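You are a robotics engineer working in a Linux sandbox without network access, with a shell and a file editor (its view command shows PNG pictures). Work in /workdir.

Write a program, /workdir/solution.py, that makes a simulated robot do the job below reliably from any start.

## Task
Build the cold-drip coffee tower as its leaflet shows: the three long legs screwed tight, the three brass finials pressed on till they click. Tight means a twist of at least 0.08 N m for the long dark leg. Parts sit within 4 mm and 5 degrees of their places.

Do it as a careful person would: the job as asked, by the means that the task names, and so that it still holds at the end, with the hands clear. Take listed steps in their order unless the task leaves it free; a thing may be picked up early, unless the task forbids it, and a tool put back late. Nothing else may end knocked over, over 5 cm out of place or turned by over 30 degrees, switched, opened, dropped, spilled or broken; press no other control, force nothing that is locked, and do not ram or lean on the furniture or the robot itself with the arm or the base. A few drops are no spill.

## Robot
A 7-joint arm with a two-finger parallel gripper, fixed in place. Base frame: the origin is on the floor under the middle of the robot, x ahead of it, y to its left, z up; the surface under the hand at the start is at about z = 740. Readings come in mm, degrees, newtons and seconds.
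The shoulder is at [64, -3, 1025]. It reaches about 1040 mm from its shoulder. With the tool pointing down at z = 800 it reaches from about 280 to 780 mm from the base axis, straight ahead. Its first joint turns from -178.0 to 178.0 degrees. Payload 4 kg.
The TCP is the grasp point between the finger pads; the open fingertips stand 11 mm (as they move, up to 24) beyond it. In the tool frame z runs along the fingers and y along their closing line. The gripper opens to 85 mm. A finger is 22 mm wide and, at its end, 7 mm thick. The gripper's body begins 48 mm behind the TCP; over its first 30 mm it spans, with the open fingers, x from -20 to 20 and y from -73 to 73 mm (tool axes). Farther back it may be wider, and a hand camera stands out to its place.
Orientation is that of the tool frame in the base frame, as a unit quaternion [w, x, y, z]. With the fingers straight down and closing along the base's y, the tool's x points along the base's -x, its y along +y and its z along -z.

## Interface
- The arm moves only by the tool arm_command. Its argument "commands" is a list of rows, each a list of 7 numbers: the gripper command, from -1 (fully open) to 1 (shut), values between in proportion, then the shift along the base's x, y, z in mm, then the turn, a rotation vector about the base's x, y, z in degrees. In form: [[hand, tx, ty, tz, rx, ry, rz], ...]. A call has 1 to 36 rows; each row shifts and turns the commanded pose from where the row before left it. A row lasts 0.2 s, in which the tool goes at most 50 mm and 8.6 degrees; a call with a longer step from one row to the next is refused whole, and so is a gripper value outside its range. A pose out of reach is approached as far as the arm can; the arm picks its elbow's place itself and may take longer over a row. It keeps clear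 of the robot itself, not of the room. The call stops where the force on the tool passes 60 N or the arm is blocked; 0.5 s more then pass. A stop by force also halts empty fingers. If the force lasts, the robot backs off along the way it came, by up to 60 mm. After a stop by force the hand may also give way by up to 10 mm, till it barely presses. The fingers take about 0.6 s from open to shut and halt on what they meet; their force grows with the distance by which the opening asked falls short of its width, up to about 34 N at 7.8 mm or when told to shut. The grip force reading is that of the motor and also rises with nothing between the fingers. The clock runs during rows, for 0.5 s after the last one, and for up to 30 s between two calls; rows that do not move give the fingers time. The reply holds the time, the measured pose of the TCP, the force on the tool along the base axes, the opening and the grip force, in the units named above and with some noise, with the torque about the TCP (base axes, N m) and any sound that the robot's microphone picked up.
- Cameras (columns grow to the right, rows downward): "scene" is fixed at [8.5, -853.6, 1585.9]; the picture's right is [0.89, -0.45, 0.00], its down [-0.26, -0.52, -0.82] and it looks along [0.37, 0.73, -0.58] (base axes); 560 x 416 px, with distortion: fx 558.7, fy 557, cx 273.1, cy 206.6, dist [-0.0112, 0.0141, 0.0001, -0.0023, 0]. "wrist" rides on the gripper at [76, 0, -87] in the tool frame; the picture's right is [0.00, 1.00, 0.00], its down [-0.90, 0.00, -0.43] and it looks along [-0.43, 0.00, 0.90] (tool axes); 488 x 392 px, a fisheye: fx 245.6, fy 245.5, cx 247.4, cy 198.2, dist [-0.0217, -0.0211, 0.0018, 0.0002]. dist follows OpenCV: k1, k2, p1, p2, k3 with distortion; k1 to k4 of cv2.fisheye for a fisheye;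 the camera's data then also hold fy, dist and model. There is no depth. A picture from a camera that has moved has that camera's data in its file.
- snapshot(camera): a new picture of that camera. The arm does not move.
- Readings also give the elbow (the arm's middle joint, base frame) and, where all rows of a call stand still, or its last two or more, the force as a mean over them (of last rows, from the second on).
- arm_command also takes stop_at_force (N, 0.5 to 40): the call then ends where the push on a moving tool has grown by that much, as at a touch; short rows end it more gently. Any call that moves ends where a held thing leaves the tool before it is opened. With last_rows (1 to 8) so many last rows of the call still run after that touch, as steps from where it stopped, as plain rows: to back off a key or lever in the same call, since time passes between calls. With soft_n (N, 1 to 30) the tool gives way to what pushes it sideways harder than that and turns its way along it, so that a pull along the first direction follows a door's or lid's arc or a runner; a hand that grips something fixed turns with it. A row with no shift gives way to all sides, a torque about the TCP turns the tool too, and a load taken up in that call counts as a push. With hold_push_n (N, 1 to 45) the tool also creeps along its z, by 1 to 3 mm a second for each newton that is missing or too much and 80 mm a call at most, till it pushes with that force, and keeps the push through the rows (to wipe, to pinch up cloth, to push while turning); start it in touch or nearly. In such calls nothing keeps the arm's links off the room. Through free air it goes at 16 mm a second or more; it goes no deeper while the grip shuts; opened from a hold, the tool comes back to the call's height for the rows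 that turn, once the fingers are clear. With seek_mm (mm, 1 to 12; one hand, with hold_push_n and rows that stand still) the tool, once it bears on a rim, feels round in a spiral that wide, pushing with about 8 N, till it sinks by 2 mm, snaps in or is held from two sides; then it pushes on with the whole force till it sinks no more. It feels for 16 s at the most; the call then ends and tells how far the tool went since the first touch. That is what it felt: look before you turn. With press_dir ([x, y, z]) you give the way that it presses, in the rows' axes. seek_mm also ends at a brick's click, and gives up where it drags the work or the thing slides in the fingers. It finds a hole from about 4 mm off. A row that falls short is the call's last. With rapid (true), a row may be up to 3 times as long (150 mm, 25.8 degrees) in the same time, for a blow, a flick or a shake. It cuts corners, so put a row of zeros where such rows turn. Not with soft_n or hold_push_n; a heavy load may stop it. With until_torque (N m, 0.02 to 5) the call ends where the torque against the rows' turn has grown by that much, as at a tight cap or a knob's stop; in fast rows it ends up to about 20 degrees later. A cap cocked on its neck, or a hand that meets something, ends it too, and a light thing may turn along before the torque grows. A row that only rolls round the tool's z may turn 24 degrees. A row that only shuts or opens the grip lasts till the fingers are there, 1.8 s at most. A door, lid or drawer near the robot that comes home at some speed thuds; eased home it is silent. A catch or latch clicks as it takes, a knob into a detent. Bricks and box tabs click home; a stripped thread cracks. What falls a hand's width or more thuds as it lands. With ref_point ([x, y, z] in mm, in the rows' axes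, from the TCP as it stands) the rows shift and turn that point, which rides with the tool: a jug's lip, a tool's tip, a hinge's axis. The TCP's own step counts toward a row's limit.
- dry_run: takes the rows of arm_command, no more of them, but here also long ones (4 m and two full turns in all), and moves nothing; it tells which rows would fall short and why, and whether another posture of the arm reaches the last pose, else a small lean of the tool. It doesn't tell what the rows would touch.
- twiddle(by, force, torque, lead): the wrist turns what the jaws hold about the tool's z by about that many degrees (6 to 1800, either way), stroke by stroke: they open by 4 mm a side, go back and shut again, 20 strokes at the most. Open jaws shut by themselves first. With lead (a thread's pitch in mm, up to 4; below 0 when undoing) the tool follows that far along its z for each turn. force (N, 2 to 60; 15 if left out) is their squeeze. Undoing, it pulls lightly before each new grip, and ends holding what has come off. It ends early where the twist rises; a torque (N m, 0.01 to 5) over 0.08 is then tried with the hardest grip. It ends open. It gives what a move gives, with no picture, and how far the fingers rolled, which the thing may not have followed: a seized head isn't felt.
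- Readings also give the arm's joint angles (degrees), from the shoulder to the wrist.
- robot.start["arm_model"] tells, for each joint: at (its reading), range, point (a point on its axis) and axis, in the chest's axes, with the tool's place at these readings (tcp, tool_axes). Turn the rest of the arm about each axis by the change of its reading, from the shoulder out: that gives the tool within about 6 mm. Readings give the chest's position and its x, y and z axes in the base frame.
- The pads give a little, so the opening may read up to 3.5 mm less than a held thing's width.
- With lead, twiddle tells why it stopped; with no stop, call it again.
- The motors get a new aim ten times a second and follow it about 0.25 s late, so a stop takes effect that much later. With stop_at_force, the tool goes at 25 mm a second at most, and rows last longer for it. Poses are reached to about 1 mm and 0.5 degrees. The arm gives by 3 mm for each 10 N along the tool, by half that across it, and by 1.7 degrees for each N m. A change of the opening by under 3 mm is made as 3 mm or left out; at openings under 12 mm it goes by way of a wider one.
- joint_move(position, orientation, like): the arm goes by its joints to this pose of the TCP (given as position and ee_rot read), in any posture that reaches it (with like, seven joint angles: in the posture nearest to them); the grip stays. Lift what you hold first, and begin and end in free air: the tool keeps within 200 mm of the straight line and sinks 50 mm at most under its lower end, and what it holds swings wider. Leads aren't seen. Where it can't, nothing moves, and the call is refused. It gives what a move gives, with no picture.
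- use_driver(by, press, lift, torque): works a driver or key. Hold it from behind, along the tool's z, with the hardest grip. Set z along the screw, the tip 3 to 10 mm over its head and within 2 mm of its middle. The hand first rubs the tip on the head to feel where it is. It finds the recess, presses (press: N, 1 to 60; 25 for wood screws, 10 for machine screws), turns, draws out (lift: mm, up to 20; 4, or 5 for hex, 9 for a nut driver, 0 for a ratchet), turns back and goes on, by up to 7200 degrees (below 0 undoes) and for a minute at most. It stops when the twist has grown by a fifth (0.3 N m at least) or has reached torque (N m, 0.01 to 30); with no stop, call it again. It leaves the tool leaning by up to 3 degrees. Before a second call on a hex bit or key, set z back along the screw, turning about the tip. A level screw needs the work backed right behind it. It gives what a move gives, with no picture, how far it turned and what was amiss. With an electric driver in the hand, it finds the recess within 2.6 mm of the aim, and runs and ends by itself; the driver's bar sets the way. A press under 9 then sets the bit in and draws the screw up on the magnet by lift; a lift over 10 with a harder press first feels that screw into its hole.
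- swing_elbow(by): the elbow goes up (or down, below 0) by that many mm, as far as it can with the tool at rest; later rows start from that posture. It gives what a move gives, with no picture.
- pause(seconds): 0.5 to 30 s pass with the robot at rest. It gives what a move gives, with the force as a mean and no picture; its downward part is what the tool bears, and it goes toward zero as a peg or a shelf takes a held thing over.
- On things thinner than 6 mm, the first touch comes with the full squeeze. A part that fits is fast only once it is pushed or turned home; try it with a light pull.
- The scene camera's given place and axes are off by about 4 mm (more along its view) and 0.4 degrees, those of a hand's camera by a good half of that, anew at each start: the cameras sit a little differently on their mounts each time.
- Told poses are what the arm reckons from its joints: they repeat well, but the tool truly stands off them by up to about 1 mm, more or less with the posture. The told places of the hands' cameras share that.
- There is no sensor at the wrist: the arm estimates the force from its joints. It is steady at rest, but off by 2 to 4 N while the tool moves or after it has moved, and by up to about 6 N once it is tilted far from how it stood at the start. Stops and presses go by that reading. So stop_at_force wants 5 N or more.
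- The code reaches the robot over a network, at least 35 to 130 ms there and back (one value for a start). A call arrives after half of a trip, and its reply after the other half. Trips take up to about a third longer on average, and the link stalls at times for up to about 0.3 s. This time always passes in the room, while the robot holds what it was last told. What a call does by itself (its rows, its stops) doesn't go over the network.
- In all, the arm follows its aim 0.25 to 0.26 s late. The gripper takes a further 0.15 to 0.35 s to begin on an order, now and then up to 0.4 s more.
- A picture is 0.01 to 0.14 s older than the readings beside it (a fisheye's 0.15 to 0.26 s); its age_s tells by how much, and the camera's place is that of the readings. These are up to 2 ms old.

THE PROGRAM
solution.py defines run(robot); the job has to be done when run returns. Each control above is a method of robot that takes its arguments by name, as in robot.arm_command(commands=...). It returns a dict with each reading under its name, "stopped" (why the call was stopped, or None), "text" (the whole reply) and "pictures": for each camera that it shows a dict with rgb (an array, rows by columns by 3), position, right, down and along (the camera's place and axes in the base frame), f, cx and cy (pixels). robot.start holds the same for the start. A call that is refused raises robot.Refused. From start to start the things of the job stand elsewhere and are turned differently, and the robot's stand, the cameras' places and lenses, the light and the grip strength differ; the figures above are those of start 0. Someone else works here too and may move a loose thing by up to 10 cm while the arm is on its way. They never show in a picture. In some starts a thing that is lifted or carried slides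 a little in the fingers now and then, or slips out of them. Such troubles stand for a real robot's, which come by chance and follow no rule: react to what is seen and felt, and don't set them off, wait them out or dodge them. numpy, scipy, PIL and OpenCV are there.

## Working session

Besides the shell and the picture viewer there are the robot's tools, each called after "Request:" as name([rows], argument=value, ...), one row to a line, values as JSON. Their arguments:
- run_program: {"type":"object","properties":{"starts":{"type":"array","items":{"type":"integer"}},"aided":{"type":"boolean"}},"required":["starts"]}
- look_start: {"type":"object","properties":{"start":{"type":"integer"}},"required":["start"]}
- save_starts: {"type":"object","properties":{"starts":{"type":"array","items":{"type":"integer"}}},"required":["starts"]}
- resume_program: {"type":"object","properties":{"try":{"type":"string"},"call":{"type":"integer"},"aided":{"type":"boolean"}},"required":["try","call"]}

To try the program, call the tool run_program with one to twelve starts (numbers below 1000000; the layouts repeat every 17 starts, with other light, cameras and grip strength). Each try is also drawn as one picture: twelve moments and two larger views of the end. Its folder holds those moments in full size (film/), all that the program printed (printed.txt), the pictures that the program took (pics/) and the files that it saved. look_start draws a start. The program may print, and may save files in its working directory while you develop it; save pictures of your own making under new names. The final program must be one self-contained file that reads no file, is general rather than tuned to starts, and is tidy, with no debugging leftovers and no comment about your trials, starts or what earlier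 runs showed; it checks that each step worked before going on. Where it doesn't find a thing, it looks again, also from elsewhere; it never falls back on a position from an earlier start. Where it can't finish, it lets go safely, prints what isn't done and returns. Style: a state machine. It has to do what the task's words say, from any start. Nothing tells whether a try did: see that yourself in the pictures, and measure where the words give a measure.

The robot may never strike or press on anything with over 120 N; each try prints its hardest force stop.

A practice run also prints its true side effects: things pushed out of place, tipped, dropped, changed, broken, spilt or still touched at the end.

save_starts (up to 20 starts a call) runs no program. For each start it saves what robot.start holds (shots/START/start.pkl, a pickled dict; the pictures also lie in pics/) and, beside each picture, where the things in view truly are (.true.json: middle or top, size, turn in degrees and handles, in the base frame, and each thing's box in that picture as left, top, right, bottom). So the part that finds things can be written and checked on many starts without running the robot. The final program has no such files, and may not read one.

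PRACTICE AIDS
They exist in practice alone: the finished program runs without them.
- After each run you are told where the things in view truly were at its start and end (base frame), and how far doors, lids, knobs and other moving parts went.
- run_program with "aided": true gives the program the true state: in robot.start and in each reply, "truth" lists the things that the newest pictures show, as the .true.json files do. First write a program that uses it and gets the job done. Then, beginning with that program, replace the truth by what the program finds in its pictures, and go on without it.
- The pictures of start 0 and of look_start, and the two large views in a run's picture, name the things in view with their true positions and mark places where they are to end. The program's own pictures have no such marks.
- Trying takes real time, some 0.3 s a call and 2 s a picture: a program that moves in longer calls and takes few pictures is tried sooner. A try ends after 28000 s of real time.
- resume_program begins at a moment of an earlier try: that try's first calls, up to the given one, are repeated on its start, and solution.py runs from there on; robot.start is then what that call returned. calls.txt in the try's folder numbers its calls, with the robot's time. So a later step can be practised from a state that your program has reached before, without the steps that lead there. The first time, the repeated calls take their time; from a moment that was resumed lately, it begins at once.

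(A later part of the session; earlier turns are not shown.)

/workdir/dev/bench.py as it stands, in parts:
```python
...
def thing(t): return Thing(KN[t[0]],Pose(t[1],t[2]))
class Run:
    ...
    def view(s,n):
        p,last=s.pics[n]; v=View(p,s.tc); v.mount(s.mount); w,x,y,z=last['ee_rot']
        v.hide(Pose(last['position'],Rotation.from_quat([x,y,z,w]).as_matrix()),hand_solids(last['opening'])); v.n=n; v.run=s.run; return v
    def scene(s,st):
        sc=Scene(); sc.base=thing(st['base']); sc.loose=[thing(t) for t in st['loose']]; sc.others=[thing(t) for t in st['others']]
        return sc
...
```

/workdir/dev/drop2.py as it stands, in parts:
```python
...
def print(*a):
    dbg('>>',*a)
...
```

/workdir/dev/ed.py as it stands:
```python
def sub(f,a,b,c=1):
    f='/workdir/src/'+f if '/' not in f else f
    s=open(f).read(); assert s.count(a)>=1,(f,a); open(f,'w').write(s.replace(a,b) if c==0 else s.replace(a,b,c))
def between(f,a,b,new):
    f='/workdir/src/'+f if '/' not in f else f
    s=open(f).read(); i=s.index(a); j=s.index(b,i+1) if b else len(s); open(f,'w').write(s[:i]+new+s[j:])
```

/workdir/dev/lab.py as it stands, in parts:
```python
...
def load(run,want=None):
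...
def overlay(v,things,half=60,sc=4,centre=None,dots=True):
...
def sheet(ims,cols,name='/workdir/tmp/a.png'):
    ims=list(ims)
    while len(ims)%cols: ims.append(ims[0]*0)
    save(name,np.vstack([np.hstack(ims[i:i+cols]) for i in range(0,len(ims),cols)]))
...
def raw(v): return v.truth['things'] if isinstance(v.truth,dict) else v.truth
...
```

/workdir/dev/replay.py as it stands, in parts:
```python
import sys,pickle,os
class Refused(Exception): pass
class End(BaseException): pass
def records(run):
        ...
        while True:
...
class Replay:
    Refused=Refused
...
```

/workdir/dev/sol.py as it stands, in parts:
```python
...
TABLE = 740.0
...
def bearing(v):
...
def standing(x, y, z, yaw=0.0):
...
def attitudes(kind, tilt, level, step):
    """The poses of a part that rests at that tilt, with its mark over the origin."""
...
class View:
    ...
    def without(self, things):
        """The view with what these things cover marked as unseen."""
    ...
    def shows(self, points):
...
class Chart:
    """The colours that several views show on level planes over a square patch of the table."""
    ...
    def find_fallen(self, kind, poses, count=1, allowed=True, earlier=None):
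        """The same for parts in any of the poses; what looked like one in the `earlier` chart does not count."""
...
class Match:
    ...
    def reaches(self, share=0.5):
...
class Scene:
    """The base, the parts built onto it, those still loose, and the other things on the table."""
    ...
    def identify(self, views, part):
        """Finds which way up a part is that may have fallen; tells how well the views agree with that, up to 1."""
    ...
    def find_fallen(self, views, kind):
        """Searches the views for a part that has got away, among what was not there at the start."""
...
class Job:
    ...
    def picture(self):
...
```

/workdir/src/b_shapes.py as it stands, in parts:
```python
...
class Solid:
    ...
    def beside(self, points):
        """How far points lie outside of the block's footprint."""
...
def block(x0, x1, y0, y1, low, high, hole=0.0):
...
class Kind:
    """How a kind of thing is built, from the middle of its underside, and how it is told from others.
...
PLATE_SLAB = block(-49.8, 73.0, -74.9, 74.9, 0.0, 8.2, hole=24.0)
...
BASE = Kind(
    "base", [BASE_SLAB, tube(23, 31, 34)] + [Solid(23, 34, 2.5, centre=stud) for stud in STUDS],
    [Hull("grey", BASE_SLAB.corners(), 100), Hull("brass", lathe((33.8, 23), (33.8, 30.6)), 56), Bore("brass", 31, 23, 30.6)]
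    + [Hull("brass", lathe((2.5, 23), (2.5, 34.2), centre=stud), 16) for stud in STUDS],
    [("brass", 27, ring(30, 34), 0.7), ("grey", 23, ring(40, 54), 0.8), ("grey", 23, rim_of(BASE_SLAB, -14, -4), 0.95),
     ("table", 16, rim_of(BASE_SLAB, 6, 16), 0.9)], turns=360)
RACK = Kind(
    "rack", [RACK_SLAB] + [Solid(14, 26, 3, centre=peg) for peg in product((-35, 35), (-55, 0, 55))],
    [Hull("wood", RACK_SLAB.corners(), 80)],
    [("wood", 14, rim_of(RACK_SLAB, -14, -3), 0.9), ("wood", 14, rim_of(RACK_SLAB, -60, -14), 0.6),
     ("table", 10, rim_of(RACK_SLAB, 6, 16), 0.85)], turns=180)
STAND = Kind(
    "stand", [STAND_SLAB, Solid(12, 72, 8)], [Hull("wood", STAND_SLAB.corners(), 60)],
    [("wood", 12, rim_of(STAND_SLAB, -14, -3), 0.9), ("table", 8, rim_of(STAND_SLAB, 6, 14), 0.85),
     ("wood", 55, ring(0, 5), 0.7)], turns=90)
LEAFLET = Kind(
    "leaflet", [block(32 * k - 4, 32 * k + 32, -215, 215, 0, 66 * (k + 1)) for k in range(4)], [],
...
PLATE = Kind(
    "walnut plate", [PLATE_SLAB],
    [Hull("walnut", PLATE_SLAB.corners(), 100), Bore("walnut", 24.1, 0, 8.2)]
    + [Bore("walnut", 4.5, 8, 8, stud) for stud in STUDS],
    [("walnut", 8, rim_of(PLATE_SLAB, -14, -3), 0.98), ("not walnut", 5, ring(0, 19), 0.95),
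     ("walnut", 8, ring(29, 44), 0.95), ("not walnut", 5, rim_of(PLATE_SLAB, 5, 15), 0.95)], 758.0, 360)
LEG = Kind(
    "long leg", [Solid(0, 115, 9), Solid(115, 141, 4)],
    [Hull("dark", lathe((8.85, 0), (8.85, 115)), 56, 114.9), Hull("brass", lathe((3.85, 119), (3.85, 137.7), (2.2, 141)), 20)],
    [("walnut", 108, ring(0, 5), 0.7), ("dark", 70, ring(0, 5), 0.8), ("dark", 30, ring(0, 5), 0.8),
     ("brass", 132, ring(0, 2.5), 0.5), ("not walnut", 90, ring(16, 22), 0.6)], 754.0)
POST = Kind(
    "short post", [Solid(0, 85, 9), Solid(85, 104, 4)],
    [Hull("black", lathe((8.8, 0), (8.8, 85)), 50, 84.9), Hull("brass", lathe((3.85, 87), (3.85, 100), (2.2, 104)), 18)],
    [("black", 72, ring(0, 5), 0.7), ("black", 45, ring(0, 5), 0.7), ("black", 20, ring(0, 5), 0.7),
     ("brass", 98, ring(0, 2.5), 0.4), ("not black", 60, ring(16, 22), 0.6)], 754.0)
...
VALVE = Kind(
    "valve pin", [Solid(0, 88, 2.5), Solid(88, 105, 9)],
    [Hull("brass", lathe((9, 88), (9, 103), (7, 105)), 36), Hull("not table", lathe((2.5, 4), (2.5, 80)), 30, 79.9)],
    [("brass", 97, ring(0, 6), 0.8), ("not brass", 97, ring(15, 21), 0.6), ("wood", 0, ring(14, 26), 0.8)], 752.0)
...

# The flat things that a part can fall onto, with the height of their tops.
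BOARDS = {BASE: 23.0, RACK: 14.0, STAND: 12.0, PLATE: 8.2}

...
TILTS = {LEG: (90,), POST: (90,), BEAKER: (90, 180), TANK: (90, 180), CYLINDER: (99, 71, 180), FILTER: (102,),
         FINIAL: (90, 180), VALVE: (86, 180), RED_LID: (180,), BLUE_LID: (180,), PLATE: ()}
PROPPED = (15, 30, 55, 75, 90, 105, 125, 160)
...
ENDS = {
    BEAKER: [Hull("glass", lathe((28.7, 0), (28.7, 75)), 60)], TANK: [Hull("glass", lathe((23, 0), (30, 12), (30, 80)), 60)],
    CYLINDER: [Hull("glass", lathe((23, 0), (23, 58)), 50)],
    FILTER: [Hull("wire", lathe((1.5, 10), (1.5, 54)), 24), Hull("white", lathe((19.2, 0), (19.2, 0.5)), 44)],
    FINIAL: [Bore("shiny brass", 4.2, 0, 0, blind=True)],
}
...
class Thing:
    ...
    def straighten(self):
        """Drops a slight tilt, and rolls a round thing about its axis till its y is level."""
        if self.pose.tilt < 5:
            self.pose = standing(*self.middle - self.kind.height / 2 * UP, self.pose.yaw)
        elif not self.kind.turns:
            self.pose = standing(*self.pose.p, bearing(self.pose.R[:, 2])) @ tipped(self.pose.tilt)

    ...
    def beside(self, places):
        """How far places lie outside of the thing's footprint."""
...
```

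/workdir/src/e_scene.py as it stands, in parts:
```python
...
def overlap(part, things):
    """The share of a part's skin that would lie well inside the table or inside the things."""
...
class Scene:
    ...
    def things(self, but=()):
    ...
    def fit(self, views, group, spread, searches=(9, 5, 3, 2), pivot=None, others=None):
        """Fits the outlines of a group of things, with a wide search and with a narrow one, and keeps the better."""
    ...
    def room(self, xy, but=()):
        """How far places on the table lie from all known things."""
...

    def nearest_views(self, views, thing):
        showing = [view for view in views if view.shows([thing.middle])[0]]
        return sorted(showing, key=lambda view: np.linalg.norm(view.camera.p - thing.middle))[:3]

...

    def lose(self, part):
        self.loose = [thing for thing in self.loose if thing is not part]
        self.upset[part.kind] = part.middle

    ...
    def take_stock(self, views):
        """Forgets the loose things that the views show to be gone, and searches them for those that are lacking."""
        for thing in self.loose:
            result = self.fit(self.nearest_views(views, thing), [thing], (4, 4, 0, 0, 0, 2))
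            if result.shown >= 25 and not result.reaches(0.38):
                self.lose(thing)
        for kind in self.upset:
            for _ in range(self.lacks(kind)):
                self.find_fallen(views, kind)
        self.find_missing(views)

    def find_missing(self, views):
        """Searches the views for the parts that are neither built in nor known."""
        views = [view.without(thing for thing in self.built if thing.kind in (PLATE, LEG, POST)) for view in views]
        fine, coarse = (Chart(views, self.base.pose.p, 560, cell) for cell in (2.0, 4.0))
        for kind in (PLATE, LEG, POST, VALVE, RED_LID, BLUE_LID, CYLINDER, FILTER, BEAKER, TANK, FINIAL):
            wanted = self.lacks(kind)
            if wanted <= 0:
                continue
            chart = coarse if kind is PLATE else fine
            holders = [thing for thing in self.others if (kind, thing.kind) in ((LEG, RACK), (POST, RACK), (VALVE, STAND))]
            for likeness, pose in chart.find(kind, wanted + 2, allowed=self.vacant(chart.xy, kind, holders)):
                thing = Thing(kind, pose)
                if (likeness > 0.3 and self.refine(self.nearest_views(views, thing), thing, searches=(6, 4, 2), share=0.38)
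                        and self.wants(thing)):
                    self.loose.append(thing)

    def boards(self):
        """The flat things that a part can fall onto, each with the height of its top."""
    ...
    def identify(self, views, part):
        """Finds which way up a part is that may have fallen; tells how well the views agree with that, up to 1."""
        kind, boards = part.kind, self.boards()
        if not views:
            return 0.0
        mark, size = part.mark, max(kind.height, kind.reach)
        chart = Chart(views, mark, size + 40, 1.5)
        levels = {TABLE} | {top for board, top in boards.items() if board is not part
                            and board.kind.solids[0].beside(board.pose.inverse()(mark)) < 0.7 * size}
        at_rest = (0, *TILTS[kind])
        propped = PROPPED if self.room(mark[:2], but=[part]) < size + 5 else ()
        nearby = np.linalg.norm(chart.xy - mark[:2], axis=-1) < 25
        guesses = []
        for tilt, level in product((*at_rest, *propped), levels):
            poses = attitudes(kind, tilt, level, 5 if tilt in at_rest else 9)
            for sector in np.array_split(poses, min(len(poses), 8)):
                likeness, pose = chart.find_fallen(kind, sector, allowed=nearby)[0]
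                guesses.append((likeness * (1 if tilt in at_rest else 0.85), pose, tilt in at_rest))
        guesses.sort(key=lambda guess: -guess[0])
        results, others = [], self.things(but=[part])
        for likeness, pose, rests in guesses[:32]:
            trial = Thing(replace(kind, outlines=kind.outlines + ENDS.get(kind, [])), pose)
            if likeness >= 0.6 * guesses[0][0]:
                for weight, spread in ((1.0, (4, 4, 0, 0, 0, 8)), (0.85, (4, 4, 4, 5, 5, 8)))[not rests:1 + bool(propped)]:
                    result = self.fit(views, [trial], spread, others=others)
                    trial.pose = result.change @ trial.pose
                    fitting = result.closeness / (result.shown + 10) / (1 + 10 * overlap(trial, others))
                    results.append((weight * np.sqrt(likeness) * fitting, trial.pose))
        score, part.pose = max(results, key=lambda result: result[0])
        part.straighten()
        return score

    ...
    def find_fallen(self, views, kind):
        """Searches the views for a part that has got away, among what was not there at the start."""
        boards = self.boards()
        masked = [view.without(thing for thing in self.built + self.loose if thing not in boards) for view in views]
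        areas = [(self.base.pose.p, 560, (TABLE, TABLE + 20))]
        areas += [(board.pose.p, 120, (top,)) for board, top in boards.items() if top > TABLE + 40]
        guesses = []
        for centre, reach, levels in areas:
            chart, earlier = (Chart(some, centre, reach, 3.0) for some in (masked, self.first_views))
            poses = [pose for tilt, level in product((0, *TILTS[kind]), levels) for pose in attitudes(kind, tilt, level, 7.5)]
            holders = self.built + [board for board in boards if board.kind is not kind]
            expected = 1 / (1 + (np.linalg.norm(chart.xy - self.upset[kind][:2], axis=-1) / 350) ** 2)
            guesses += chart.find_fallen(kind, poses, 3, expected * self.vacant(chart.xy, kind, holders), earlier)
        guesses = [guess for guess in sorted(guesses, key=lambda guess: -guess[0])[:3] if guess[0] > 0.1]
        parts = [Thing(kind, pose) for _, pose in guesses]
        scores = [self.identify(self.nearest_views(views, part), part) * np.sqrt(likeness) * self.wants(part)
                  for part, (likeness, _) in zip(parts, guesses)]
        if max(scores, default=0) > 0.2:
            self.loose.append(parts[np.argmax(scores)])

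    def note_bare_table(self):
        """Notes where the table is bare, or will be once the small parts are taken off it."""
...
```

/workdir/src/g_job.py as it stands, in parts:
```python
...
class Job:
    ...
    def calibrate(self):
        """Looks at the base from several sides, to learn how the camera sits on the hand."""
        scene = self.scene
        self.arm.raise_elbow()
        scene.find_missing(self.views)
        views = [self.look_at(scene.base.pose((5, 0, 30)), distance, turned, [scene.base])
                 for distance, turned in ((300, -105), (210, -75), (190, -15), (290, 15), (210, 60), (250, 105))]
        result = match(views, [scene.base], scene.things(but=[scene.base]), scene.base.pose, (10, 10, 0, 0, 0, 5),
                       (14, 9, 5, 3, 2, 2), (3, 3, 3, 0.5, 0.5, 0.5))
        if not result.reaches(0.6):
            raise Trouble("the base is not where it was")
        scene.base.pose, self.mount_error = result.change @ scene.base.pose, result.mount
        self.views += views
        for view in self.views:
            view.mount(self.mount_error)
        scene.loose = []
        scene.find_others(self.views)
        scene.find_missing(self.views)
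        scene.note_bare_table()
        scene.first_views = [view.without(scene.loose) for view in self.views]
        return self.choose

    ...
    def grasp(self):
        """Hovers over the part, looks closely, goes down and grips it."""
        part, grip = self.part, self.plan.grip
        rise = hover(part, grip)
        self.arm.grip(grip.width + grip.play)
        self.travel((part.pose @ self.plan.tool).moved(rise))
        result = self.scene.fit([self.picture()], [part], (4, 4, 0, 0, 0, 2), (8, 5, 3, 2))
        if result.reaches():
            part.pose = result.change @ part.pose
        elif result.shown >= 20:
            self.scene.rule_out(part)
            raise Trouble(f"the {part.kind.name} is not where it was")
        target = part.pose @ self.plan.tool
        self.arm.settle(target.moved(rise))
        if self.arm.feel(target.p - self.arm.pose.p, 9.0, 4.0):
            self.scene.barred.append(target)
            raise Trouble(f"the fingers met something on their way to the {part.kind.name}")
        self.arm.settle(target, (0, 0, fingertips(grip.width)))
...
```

```bash
cd /workdir; sed -n 112,215p runs/024_start5/log.txt | cut -c1-200
```

```text
    match red banded b 1 v 1 [0.8 0.1 0. ] [0. 0. 0.] 56/60 -> [502.4 360.6 740. ]
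    match red banded b 1 v 1 [0.8 0.1 0. ] [0. 0. 0.] 56/60 -> [502.4 360.6 740. ]
    plan grip (0, 0, 64) yaw 45 lean -8 -> [524.9 195.8 763. ] tilt 0 yaw 0 lean -8 1.6s
#313 t=892 [3] grasp red banded beaker [513.8 370.2 941.7] j 
    match red banded b 1 v 1 [-0.3  0.1  0. ] [0. 0. 0.] 60/60 -> [502.1 360.6 740. ]
    match red banded b 1 v 1 [-0.3  0.1  0. ] [0. 0. 0.] 60/60 -> [502.1 360.6 740. ]
    match red banded b 1 v 1 [ 0.1 -0.4  0. ] [0. 0. 0.] 40/41 -> [501.9 360.6 740. ]
    match red banded b 1 v 1 [ 0.1 -0.4  0. ] [0. 0. 0.] 39/40 -> [502.  360.6 740. ]
#332 t=915 [3] carry red banded beaker [503.  361.1 812.6] j [36 54 -8 65  7 69  1]
    #334 arm_command {} [505.0, 354.3, 938.4] F [-0.3, -1.9, -0.1] o 52.6 ['stopped in row 5: the held thing left the tool 
>> trouble with part 4: the arm was stopped on its way: stopped in row 5: the held thing left the tool; the commanded pose is now the measured one
#334 t=918 [3] recover red banded beaker [505.  354.3 938.4] j 
#337 t=922 [3] search red banded beaker [504.7 353.9 988.5] j 
    identify red banded beaker from [461.  385.7 789. ] score 0.41 middle [452.5 396.8 777.3] tilt 73 heading 149 8.6s true-est [0.5 0.2 0.7] z [729.0, 827.0] tilt 73
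    identify red banded beaker from [453.6 406.8 769. ] score 0.41 middle [452.5 396.8 777.3] tilt 73 heading 149 8.7s true-est [0.5 0.2 0.7] z [729.0, 827.0] tilt 73
    identify red banded beaker from [424.4 380.3 769. ] score 0.41 middle [452.5 396.8 777.3] tilt 73 heading 149 7.0s true-est [0.5 0.2 0.7] z [729.0, 827.0] tilt 73
    loose 15 missing [] ['rack', 'stand', 'leaflet']
#347 t=941 [3] prepare red banded beaker [ 489.4  388.4 1000.8] j 
    identify red banded beaker from [452.5 396.8 777.3] score 0.51 middle [452.5 396.9 778.2] tilt 73 heading 149 7.6s true-est [ 0.5  0.1 -0.2] z [729.0, 827.0] tilt 73
#359 t=995 [3] make_room red banded beaker [432.7 407.8 882.8] j 
#359 t=995 [3] push red banded beaker [432.7 407.8 882.8] j 
#367 t=1038 [3] search red banded beaker [419.3 414.1 876. ] j 
    identify red banded beaker from [446.  382.7 769. ] score 0.44 middle [455.4 395.  775.8] tilt 77 heading 153 8.8s true-est [ 0.6 -0.   0.2] z [728.0, 824.0] tilt 77
    identify red banded beaker from [457.4 398.3 769. ] score 0.44 middle [455.4 395.  775.8] tilt 77 heading 153 8.3s true-est [ 0.6 -0.   0.2] z [728.0, 824.0] tilt 77
    identify red banded beaker from [460.4 389.3 777.5] score 0.42 middle [455.5 395.2 775.7] tilt 77 heading 153 8.5s true-est [ 0.5 -0.2  0.3] z [728.0, 824.0] tilt 77
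    loose 15 missing [] ['rack', 'stand', 'leaflet']
#377 t=1056 [3] prepare red banded beaker [ 473.2  420.  1001.4] j 
    identify red banded beaker from [455.4 395.  775.8] score 0.43 middle [455.7 396.1 776.5] tilt 77 heading 153 8.5s true-est [ 0.3 -1.1 -0.5] z [728.0, 824.0] tilt 77
#388 t=1110 [3] make_room red banded beaker [435.8 406.8 881.6] j 
#388 t=1110 [3] push red banded beaker [435.8 406.8 881.6] j 
#395 t=1153 [3] search red banded beaker [411.7 413.4 867.3] j 
    identify red banded beaker from [446.  385.7 769. ] score 0.42 middle [453.7 396.  776.4] tilt 75 heading 152 9.8s true-est [ 0.3  0.  -0.4] z [728.0, 825.0] tilt 75
    identify red banded beaker from [456.6 403.8 769. ] score 0.42 middle [453.7 396.  776.4] tilt 75 heading 152 9.4s true-est [ 0.3  0.  -0.4] z [728.0, 825.0] tilt 75
    identify red banded beaker from [465.6 386.8 789. ] score 0.24 middle [450.8 387.3 778.6] tilt 74 heading 164 4.7s true-est [ 3.2  8.7 -2.6] z [728.0, 825.0] tilt 75
    loose 15 missing [] ['rack', 'stand', 'leaflet']
#405 t=1171 [3] prepare red banded beaker [477.7 418.  999.2] j 
    identify red banded beaker from [453.7 396.  776.4] score 0.44 middle [454.5 397.  777.1] tilt 76 heading 154 8.4s true-est [-0.5 -1.  -1.1] z [728.0, 825.0] tilt 75
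#416 t=1223 [3] make_room red banded beaker [432.9 407.1 881.9] j 
#416 t=1223 [3] push red banded beaker [432.9 407.1 881.9] j 
#423 t=1262 [3] search red banded beaker [414.3 415.  867.9] j 
    identify red banded beaker from [443.7 386.  769. ] score 0.47 middle [450.3 396.8 777.1] tilt 73 heading 151 9.7s true-est [ 0.7  0.2 -0.1] z [729.0, 826.0] tilt 74
    identify red banded beaker from [449.5 406.6 769. ] score 0.47 middle [450.3 396.8 777.1] tilt 73 heading 151 7.4s true-est [ 0.7  0.2 -0.1] z [729.0, 826.0] tilt 74
    identify red banded beaker from [454.4 392.3 777.5] score 0.44 middle [450.3 396.7 777.1] tilt 73 heading 151 10.9s true-est [ 0.7  0.3 -0.1] z [729.0, 826.0] tilt 74
    loose 15 missing [] ['rack', 'stand', 'leaflet']
#433 t=1281 [3] prepare red banded beaker [475.2 429.2 999.4] j 
    identify red banded beaker from [450.3 396.8 777.1] score 0.44 middle [450.3 396.8 777.9] tilt 74 heading 151 8.5s true-est [ 0.7  0.2 -0.9] z [729.0, 826.0] tilt 74
#444 t=1334 [3] make_room red banded beaker [430.5 408.4 882.8] j 
#444 t=1334 [3] push red banded beaker [430.5 408.4 882.8] j 
#459 t=1382 [3] search red banded beaker [409.9 414.8 869.5] j 
    identify red banded beaker from [461.7 392.  789. ] score 0.44 middle [450.7 397.2 776.1] tilt 75 heading 156 8.6s true-est [ 0.3 -0.2 -0.1] z [728.0, 825.0] tilt 76
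    identify red banded beaker from [428.5 379.6 769. ] score 0.43 middle [450.4 396.8 776.1] tilt 76 heading 155 7.3s true-est [ 0.6  0.2 -0.1] z [728.0, 825.0] tilt 76
    identify red banded beaker from [454.9 405.1 769. ] score 0.44 middle [450.7 397.2 776.1] tilt 75 heading 156 7.7s true-est [ 0.3 -0.2 -0.1] z [728.0, 825.0] tilt 76
    loose 15 missing [] ['rack', 'stand', 'leaflet']
#469 t=1400 [3] prepare red banded beaker [ 472.1  430.1 1001. ] j 
    identify red banded beaker from [450.7 397.2 776.1] score 0.43 middle [450.8 397.4 776.9] tilt 76 heading 156 8.5s true-est [ 0.2 -0.4 -0.9] z [728.0, 825.0] tilt 76
#480 t=1453 [3] make_room red banded beaker [430.8 408.5 881.4] j 
#480 t=1453 [3] push red banded beaker [430.8 408.5 881.4] j 
#495 t=1501 [3] search red banded beaker [403.2 407.9 868.2] j 
    identify red banded beaker from [458.7 389.  789. ] score 0.45 middle [450.  397.2 775.9] tilt 76 heading 157 8.5s true-est [ 0.  -0.2  0.1] z [728.0, 824.0] tilt 76
    identify red banded beaker from [452.5 409.6 769. ] score 0.45 middle [450.  397.2 775.9] tilt 76 heading 157 9.6s true-est [ 0.  -0.2  0.1] z [728.0, 824.0] tilt 76
    identify red banded beaker from [425.5 376.6 769. ] score 0.43 middle [449.8 396.9 775.8] tilt 76 heading 157 6.2s true-est [0.2 0.1 0.2] z [728.0, 824.0] tilt 76
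    loose 15 missing [] ['rack', 'stand', 'leaflet']
#505 t=1519 [3] prepare red banded beaker [471.2 430.6 999.9] j 
    identify red banded beaker from [450.  397.2 775.9] score 0.44 middle [449.9 397.9 776.4] tilt 76 heading 157 9.4s true-est [ 0.1 -0.9 -0.4] z [728.0, 824.0] tilt 76
#516 t=1572 [3] make_room red banded beaker [429.6 408.4 880.9] j 
#516 t=1572 [3] push red banded beaker [429.6 408.4 880.9] j 
#531 t=1622 [3] search red banded beaker [401.7 408.6 866.5] j 
    identify red banded beaker from [455.7 392.  789. ] score 0.44 middle [447.6 398.5 776.1] tilt 76 heading 159 9.0s true-est [ 0.4 -0.5 -0.1] z [728.0, 824.0] tilt 76
    identify red banded beaker from [420.6 376.8 769. ] score 0.43 middle [447.4 398.2 776. ] tilt 76 heading 158 6.5s true-est [ 0.6 -0.2 -0. ] z [728.0, 824.0] tilt 76
    identify red banded beaker from [451.4 407.3 769. ] score 0.44 middle [447.6 398.5 776.1] tilt 76 heading 159 7.4s true-est [ 0.4 -0.5 -0.1] z [728.0, 824.0] tilt 76
    loose 15 missing [] ['rack', 'stand', 'leaflet']
#541 t=1640 [3] prepare red banded beaker [470.3 429.5 999.2] j 
    identify red banded beaker from [447.6 398.5 776.1] score 0.44 middle [447.9 399.3 776.8] tilt 76 heading 159 8.4s true-est [ 0.1 -1.3 -0.8] z [728.0, 824.0] tilt 76
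#552 t=1693 [3] make_room red banded beaker [428.3 409.9 882.1] j 
#552 t=1693 [3] push red banded beaker [428.3 409.9 882.1] j 
#559 t=1735 [3] search red banded beaker [410.2 413.3 870.3] j 
    identify red banded beaker from [455.7 398.  789. ] score 0.41 middle [446.7 398.2 775.4] tilt 76 heading 159 8.5s true-est [ 0.3 -0.2  0.6] z [728.0, 824.0] tilt 76
    identify red banded beaker from [422.5 376.6 769. ] score 0.40 middle [446.7 398.1 775.4] tilt 76 heading 159 6.8s true-est [ 0.3 -0.1  0.6] z [728.0, 824.0] tilt 76
    identify red banded beaker from [454.9 411.1 769. ] score 0.41 middle [446.8 398.3 775.3] tilt 76 heading 159 7.9s true-est [ 0.2 -0.3  0.7] z [728.0, 824.0] tilt 76
    loose 15 missing [] ['rack', 'stand', 'leaflet']
#569 t=1753 [3] prepare red banded beaker [ 468.8  431.5 1000.1] j 
    identify red banded beaker from [446.7 398.2 775.4] score 0.43 middle [447.1 398.9 776.3] tilt 76 heading 160 8.0s true-est [-0.1 -0.9 -0.3] z [728.0, 824.0] tilt 76
#580 t=1805 [3] make_room red banded beaker [427.  409.4 881.1] j 
#580 t=1805 [3] push red banded beaker [427.  409.4 881.1] j 
#588 t=1847 [3] search red banded beaker [409.  413.6 870.9] j 
    identify red banded beaker from [455.7 389.6 789. ] score 0.41 middle [443.7 397.8 775.1] tilt 77 heading 160 15.9s true-est [0.3 0.2 0.9] z [728.0, 823.0] tilt 77
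    identify red banded beaker from [420.6 376.8 769. ] score 0.41 middle [443.7 397.8 775.1] tilt 77 heading 160 18.4s true-est [0.3 0.2 0.9] z [728.0, 823.0] tilt 77
    identify red banded beaker from [443.5 403.6 769. ] score 0.41 middle [443.7 397.8 775.1] tilt 77 heading 160 19.7s true-est [0.3 0.2 0.9] z [728.0, 823.0] tilt 77
    loose 15 missing [] ['rack', 'stand', 'leaflet']
#598 t=1865 [3] prepare red banded beaker [467.8 431.5 999.3] j 
    identify red banded beaker from [443.7 397.8 775.1] score 0.44 middle [444.4 399.2 776.1] tilt 77 heading 162 18.7s true-est [-0.4 -1.2 -0.1] z [728.0, 823.0] tilt 77
#609 t=1920 [3] make_room red banded beaker [423.6 409.1 881.2] j 
#609 t=1920 [3] push red banded beaker [423.6 409.1 881.2] j 
#618 t=1965 [3] search red banded beaker [407.1 413.3 868.8] j 
    identify red banded beaker from [455.7 389.6 789. ] score 0.39 middle [444.4 397.4 775.1] tilt 78 heading 161 8.4s true-est [ 0.6 -0.4 -0.1] z [728.0, 822.0] tilt 78
    identify red banded beaker from [444.6 400.8 769. ] score 0.40 middle [444.3 397.8 774.5] tilt 78 heading 161 9.5s true-est [ 0.7 -0.8  0.5] z [728.0, 822.0] tilt 78
    identify red banded beaker from [420.6 376.8 769. ] score 0.38 middle [444.1 397.2 774.6] tilt 78 heading 161 8.2s true-est [ 0.9 -0.2  0.4] z [728.0, 822.0] tilt 78
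    loose 15 missing [] ['rack', 'stand', 'leaflet']
#628 t=1983 [3] prepare red banded beaker [465.1 431.6 998.8] j 
    identify red banded beaker from [444.4 397.4 775.1] score 0.44 middle [444.5 398.1 775.7] tilt 78 heading 161 8.9s true-est [ 0.5 -1.1 -0.7] z [728.0, 822.0] tilt 78
#639 t=2035 [3] make_room red banded beaker [424.8 408.8 880.8] j 
#639 t=2035 [3] push red banded beaker [424.8 408.8 880.8] j 
#653 t=2081 [3] search red banded beaker [397.5 408.3 865.6] j 
    identify red banded beaker from [443.7 392.  789. ] score 0.40 middle [437.5 398.6 776.1] tilt 77 heading 163 7.6s true-est [ 0.5  0.4 -0.1] z [728.0, 823.0] tilt 77
```

```bash
cd /workdir/dev; cat > q.py <<'E'
from lab import *
ims=[]
V=load('024_start0',lambda n,s,st,p: 998<n<1075)
L=list(V.values()); print([v.n for v in L])
for v in L[:12]:
    im=v.picture['rgb'].copy(); cv2.putText(im,f'#{v.n}',(3,14),0,0.5,(255,255,0),1); ims.append(im)
sheet(ims,4)
E
python q.py
```

```text
[1006, 1009, 1012, 1018, 1021, 1024, 1032, 1035, 1038, 1044, 1047, 1050, 1053, 1056, 1059, 1062, 1065, 1068, 1071, 1074]
```

View /workdir/tmp/a.png

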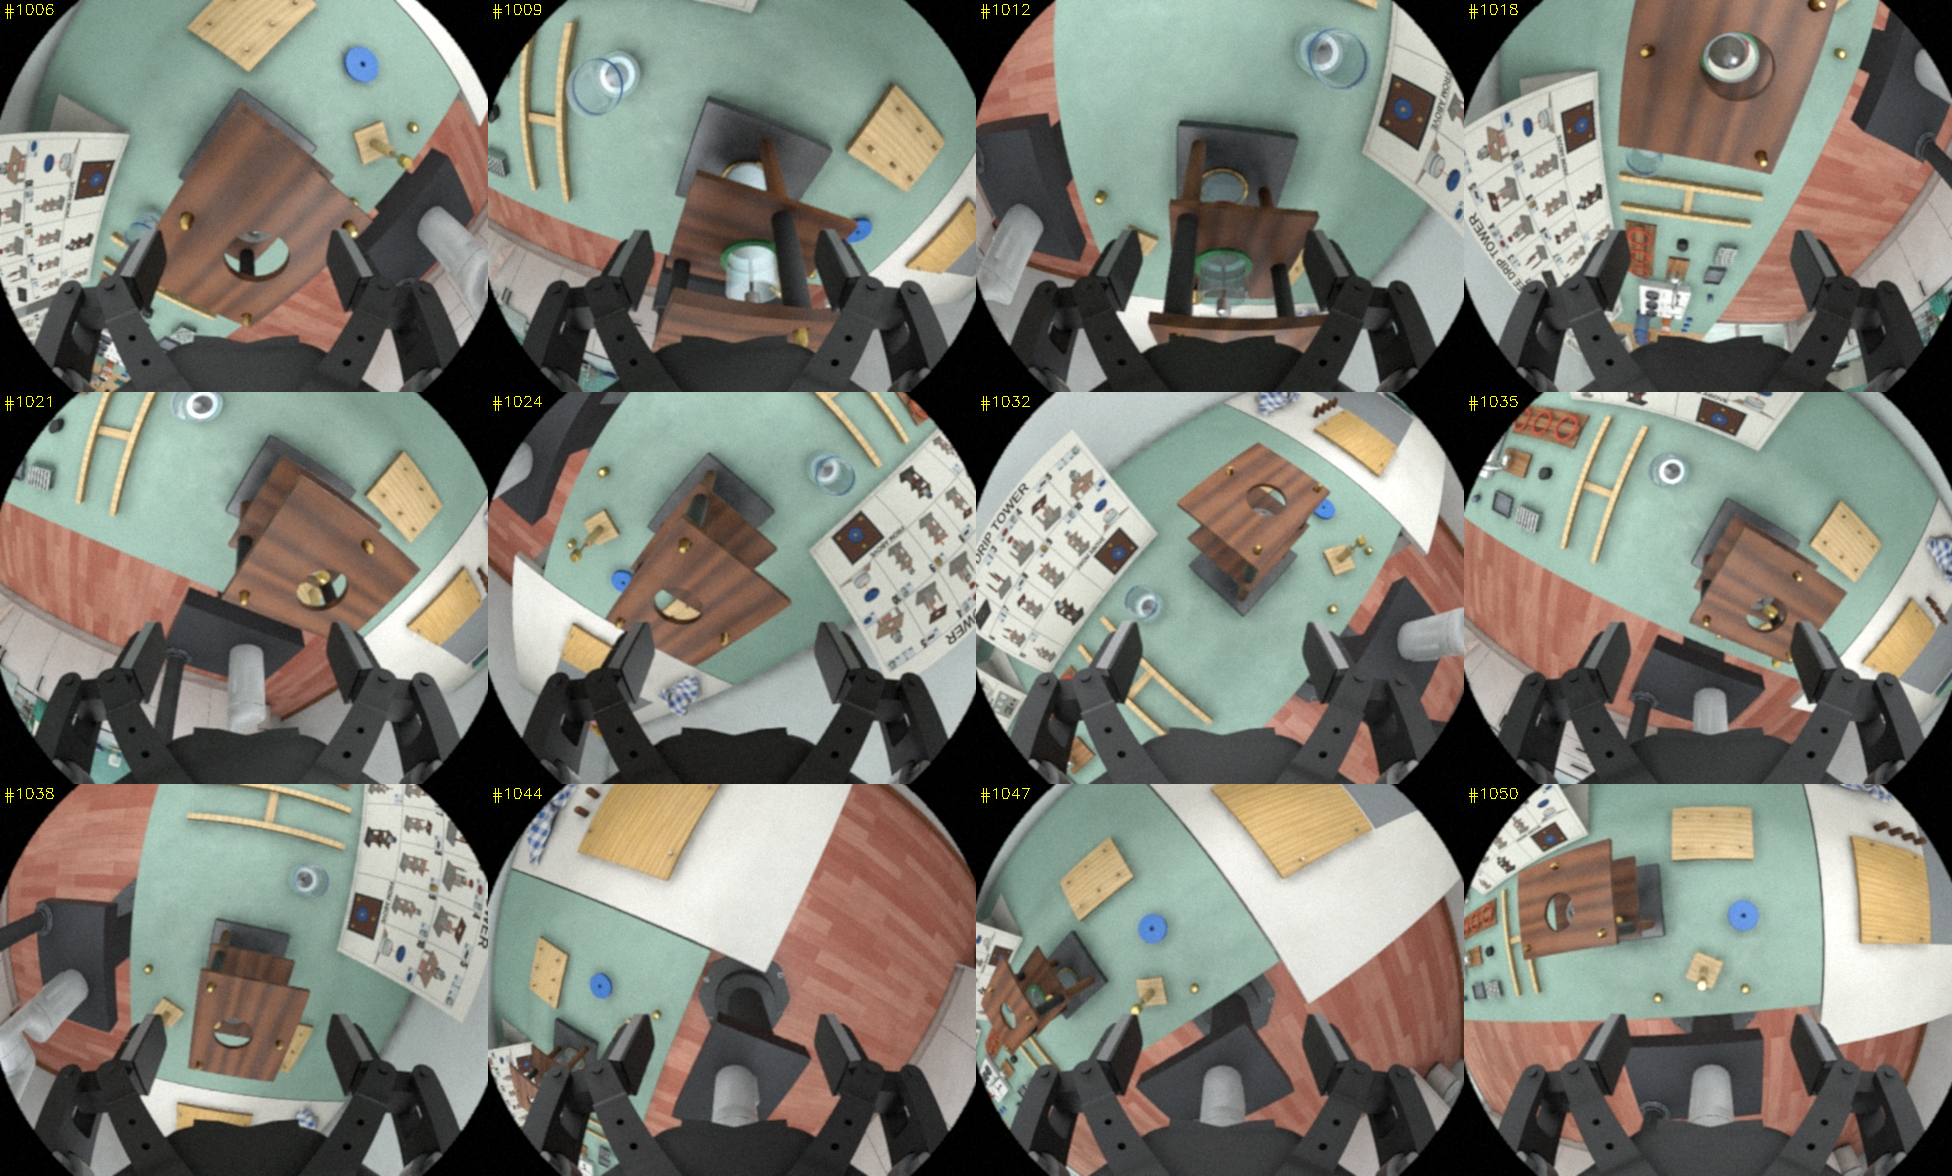

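```bash
cd /workdir/dev; rm -rf src_v5; cp -r ../src src_v5; cat ed.py; cat > /tmp/e.py <<'E'
from ed import *
sub('b_shapes.py','''LEAFLET = Kind(''','''REST = Kind("shelf rest", [block(-148, 148, y - 5, y + 5, 0, 18) for y in (-42, 42)] + [block(-7, 7, -37, 37, 0, 12)], [], [])
LEAFLET = Kind(''')
sub('b_shapes.py','BOARDS = {BASE: 23.0, RACK: 14.0, STAND: 12.0, PLATE: 8.2}','BOARDS = {BASE: 23.0, RACK: 14.0, STAND: 12.0, REST: 18.0, PLATE: 8.2}')
sub('b_shapes.py','''        if self.pose.tilt < 5:
            self.pose = standing(*self.middle''','''        if self.pose.tilt < min(5, 150 / self.kind.reach):
            self.pose = standing(*self.middle''')
sub('e_scene.py','''    def lose(self, part):''','''    def note_rest(self):
        """Notes the frame on which the two plates lie side by side."""
        ends = [thing.pose((*PLATE_SLAB.centre, 0)) for thing in self.loose if thing.kind is PLATE]
        if len(ends) == 2 and abs(np.linalg.norm(ends[1] - ends[0]) - 170) < 15:
            self.others.append(Thing(REST, standing(*np.mean(ends, 0)[:2], TABLE, bearing(ends[1] - ends[0]))))

    def lose(self, part):''')
sub('e_scene.py','''        showing = [view for view in views if view.shows([thing.middle])[0]]
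        return sorted(showing, key=lambda view: np.linalg.norm(view.camera.p - thing.middle))[:3]''',
'''        distances = {view: np.linalg.norm(view.camera.p - thing.middle) for view in views if view.shows([thing.middle])[0]}
        return [view for view in sorted(distances, key=distances.get)[:3] if distances[view] < within]''')
sub('e_scene.py','def nearest_views(self, views, thing):','def nearest_views(self, views, thing, within=np.inf):')
sub('e_scene.py','result = self.fit(self.nearest_views(views, thing), [thing], (4, 4, 0, 0, 0, 2))','result = self.fit(self.nearest_views(views, thing, 560), [thing], (4, 4, 0, 0, 0, 2))')
sub('e_scene.py','''            holders = [thing for thing in self.others if (kind, thing.kind) in ((LEG, RACK), (POST, RACK), (VALVE, STAND))]
''','''            holders = [thing for thing in self.others if thing.kind is HOLDERS.get(kind)]
''')
sub('b_shapes.py','''# The flat things that a part can fall onto''','''HOLDERS = {LEG: RACK, POST: RACK, VALVE: STAND, PLATE: REST}

# The flat things that a part can fall onto''')
sub('g_job.py','''        scene.find_missing(self.views)
        scene.note_bare_table()
        scene.first_views''','''        scene.find_missing(self.views)
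        scene.note_rest()
        scene.note_bare_table()
        scene.first_views''')
sub('e_scene.py','''        masked = [view.without(thing for thing in self.built + self.loose if thing not in boards) for view in views]
''','''        known = [thing for thing in self.built + self.loose if thing not in boards] + [b for b in boards if b.kind is REST]
        masked = [view.without(known) for view in views]
''')
between('e_scene.py','''        levels = {TABLE} | {top for board''','''        nearby = np.linalg''','''        levels = {TABLE} | {top for board, top in boards.items() if board is not part and board.beside(mark) < 0.7 * size}
        at_rest, crowded = (0, *TILTS[kind]), self.room(mark, but=[part]) < size + 5
        propped = PROPPED if crowded and kind is not PLATE else ()
''')
between('e_scene.py','''        results, others = [], self.things(but=[part])''','''        score, part.pose = max(results''','''        results, others = [], self.things(but=[part])
        flat = (1.0, (4, 4, 0, 0, 0, 8), (9, 5, 3, 2))
        free = (0.85, (8, 8, 12, 12, 12, 8), (26, 18, 12, 7, 4, 2)) if kind is PLATE else (0.85, (4, 4, 4, 5, 5, 8), flat[2])
        for likeness, pose, rests in guesses[:32]:
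            trial = Thing(replace(kind, outlines=kind.outlines + ENDS.get(kind, [])), pose)
            if likeness >= 0.6 * guesses[0][0]:
                for weight, spread, searches in [flat] * rests + [free] * int(crowded or kind is PLATE):
                    result = self.fit(views, [trial], spread, searches, others=others)
                    trial.pose = result.change @ trial.pose
                    fitting = result.closeness / (result.shown + 10) / (1 + 10 * overlap(trial, others))
                    results.append((weight * np.sqrt(likeness) * fitting, trial.pose))
''')
sub('g_job.py','''        if result.reaches():
            part.pose = result.change @ part.pose
        elif result.shown >= 20:''','''        if result.reaches():
            part.pose = result.change @ part.pose
        elif result.shown >= 20 and not result.reaches(0.5 if part.upright else 0.3) and self.troubles < 4:''')
E
PYTHONPATH=. python /tmp/e.py; ./build.sh; sed -n '/def identify/,/return score/p' ../src/e_scene.py; cat t33.py
```

```text
def sub(f,a,b,c=1):
    f='/workdir/src/'+f if '/' not in f else f
    s=open(f).read(); assert s.count(a)>=1,(f,a); open(f,'w').write(s.replace(a,b) if c==0 else s.replace(a,b,c))
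def between(f,a,b,new):
    f='/workdir/src/'+f if '/' not in f else f
    s=open(f).read(); i=s.index(a); j=s.index(b,i+1) if b else len(s); open(f,'w').write(s[:i]+new+s[j:])
    def identify(self, views, part):
        """Finds which way up a part is that may have fallen; tells how well the views agree with that, up to 1."""
        kind, boards = part.kind, self.boards()
        if not views:
            return 0.0
        mark, size = part.mark, max(kind.height, kind.reach)
        chart = Chart(views, mark, size + 40, 1.5)
        levels = {TABLE} | {top for board, top in boards.items() if board is not part and board.beside(mark) < 0.7 * size}
        at_rest, crowded = (0, *TILTS[kind]), self.room(mark, but=[part]) < size + 5
        propped = PROPPED if crowded and kind is not PLATE else ()
        nearby = np.linalg.norm(chart.xy - mark[:2], axis=-1) < 25
        guesses = []
        for tilt, level in product((*at_rest, *propped), levels):
            poses = attitudes(kind, tilt, level, 5 if tilt in at_rest else 9)
            for sector in np.array_split(poses, min(len(poses), 8)):
                likeness, pose = chart.find_fallen(kind, sector, allowed=nearby)[0]
                guesses.append((likeness * (1 if tilt in at_rest else 0.85), pose, tilt in at_rest))
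        guesses.sort(key=lambda guess: -guess[0])
        results, others = [], self.things(but=[part])
        flat = (1.0, (4, 4, 0, 0, 0, 8), (9, 5, 3, 2))
        free = (0.85, (8, 8, 12, 12, 12, 8), (26, 18, 12, 7, 4, 2)) if kind is PLATE else (0.85, (4, 4, 4, 5, 5, 8), flat[2])
        for likeness, pose, rests in guesses[:32]:
            trial = Thing(replace(kind, outlines=kind.outlines + ENDS.get(kind, [])), pose)
            if likeness >= 0.6 * guesses[0][0]:
                for weight, spread, searches in [flat] * rests + [free] * int(crowded or kind is PLATE):
                    result = self.fit(views, [trial], spread, searches, others=others)
                    trial.pose = result.change @ trial.pose
                    fitting = result.closeness / (result.shown + 10) / (1 + 10 * overlap(trial, others))
                    results.append((weight * np.sqrt(likeness) * fitting, trial.pose))
        score, part.pose = max(results, key=lambda result: result[0])
        part.straighten()
        return score
from lab import *
import sol
cases=[]
for run,lo,hi,m in (('021_start13',729,741,(501,-127,753)),('021_start9',850,860,(772,-74,753)),('021_start9',898,908,(452,217,753))):
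    V=load(run,lambda n,*a:lo<n<hi); cases.append((list(V.values()),np.array(m,float)))
wire=Hull("wire", lathe((1.5, 10), (1.5, 54)), 24)
under=Hull("white", lathe((19.2, 0), (19.2, 0.5)), 44)
top,knob=FILTER.outlines
k2=Hull("not table", lathe((6, 56), (6, 69), (5, 70)), 24)
k3=Hull("grey", lathe((6, 56), (6, 69), (5, 70)), 24)
for name,outl,ends in (('old',[top,knob],[wire]),('under',[top,knob],[wire,under]),('under k2',[top,k2],[wire,under]),('under k3',[top,k3],[wire,under])):
    FILTER.outlines=outl; ENDS[FILTER]=ends; s=name
    for vs,m in cases:
        sc=Scene(); sc.base=Thing(BASE,standing(0,900,740)); t=Thing(FILTER,standing(*m[:2],740)); 
        # start from the disc's place
        best=None
        pose=Chart(vs,m,80,2.0).find_fallen(FILTER,attitudes(FILTER,102,740,7.5))[0][1]; t.pose=pose; sc.loose=[t]
        r=sc.identify(vs,t); s+=f'  | {r:.2f} {np.round(t.middle-m,1)} {t.pose.tilt:.0f}'
    print(s,flush=True)
```

```bash
cd /workdir/dev; cat > t34.py <<'E'
from lab import *
cases=[('024_start4',11,[(385,533),(555,522)],[]),('024_start8',5,[(706,111),(830,-5)],[0]),('024_start9',11,[(538,521),(706,495)],[]),('024_start0',11,[(385,465),(555,470)],[]),('024_start5',11,[(378,504),(548,515)],[])]
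ims=[]
for run,step,ends,keep in cases:
    V=load(run,lambda n,s,st,p: s==step and st in('prepare','search'))
    L=list(V.values())
    groups=[]
    for v in L:
        if groups and v.n-groups[-1][-1].n<=3 and v.state==groups[-1][-1].state: groups[-1].append(v)
        else: groups.append([v])
    groups=[g for g in groups if len(g)==3][:3]
    ends=np.array(ends,float); yaw=bearing(ends[1]-ends[0])
    for g in groups:
        sc=Scene(); sc.base=Thing(BASE,standing(0,900,740)); sc.others=[Thing(REST,standing(*ends.mean(0),740,yaw))]
        sc.loose=[Thing(PLATE,standing(*ends[k],758,yaw)@standing(-11.6,0,0)) for k in keep]
        T=[t for v in g for t in raw(v) if t['name']=='walnut plate' and not(t['tilt']==0 and t['centre'][2]>850) and all(np.linalg.norm(t['centre'][:2]-ends[k])>20 for k in keep)]
        if not T: print(run,'no truth'); continue
        m=np.array(T[0]['centre'])
        pose=Chart(g,m,80,3.0).find_fallen(PLATE,attitudes(PLATE,0,740,7.5)+attitudes(PLATE,0,760,7.5))[0][1]
        t=Thing(PLATE,pose); sc.loose.append(t); t0=time.time()
        r=sc.identify(g,t); print(run,g[0].state,g[0].n,f'{r:.2f}',np.round(t.pose((11.6,0,4.1))-m,1),f'tilt {t.pose.tilt:.1f} true {T[0]["tilt"]} {time.time()-t0:.1f}s',flush=True)
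    if groups: ims.append(overlay(g[1],[t],120,2))
sheet(ims,3)
E
python t34.py
```

```text
024_start4 search 919 0.62 [-0.5 -0.4  1.1] tilt 9.2 true 170 3.3s
024_start4 prepare 931 0.67 [-0.2  0.3  0.1] tilt 10.0 true 170 3.3s
024_start4 search 945 0.70 [-0.3 -0.1 -0.3] tilt 10.4 true 170 4.2s
024_start8 search 516 0.74 [ 1.  -0.1 -0.1] tilt 13.1 true 13 6.8s
024_start8 prepare 527 0.72 [1.  0.2 0.5] tilt 13.0 true 13 6.3s
024_start8 search 541 0.72 [ 1.  -0.3  0.5] tilt 13.2 true 13 7.2s
024_start9 prepare 1345 0.86 [ 1.2 -0.4  0.1] tilt 0.0 true 0 4.1s
024_start9 search 1359 0.87 [ 0.9 -0.5  0.1] tilt 0.0 true 0 5.7s
024_start9 prepare 1371 0.89 [ 0.9 -0.4  0.1] tilt 0.0 true 0 4.3s
024_start0 search 911 0.79 [ 1.  -0.2  0.1] tilt 0.0 true 0 3.1s
024_start0 prepare 922 0.79 [ 1.1 -0.1  0.1] tilt 0.0 true 0 3.1s
024_start5 search 1252 0.05 [ -55.1  -24.9 -136.9] tilt 0.0 true 53 3.0s
```

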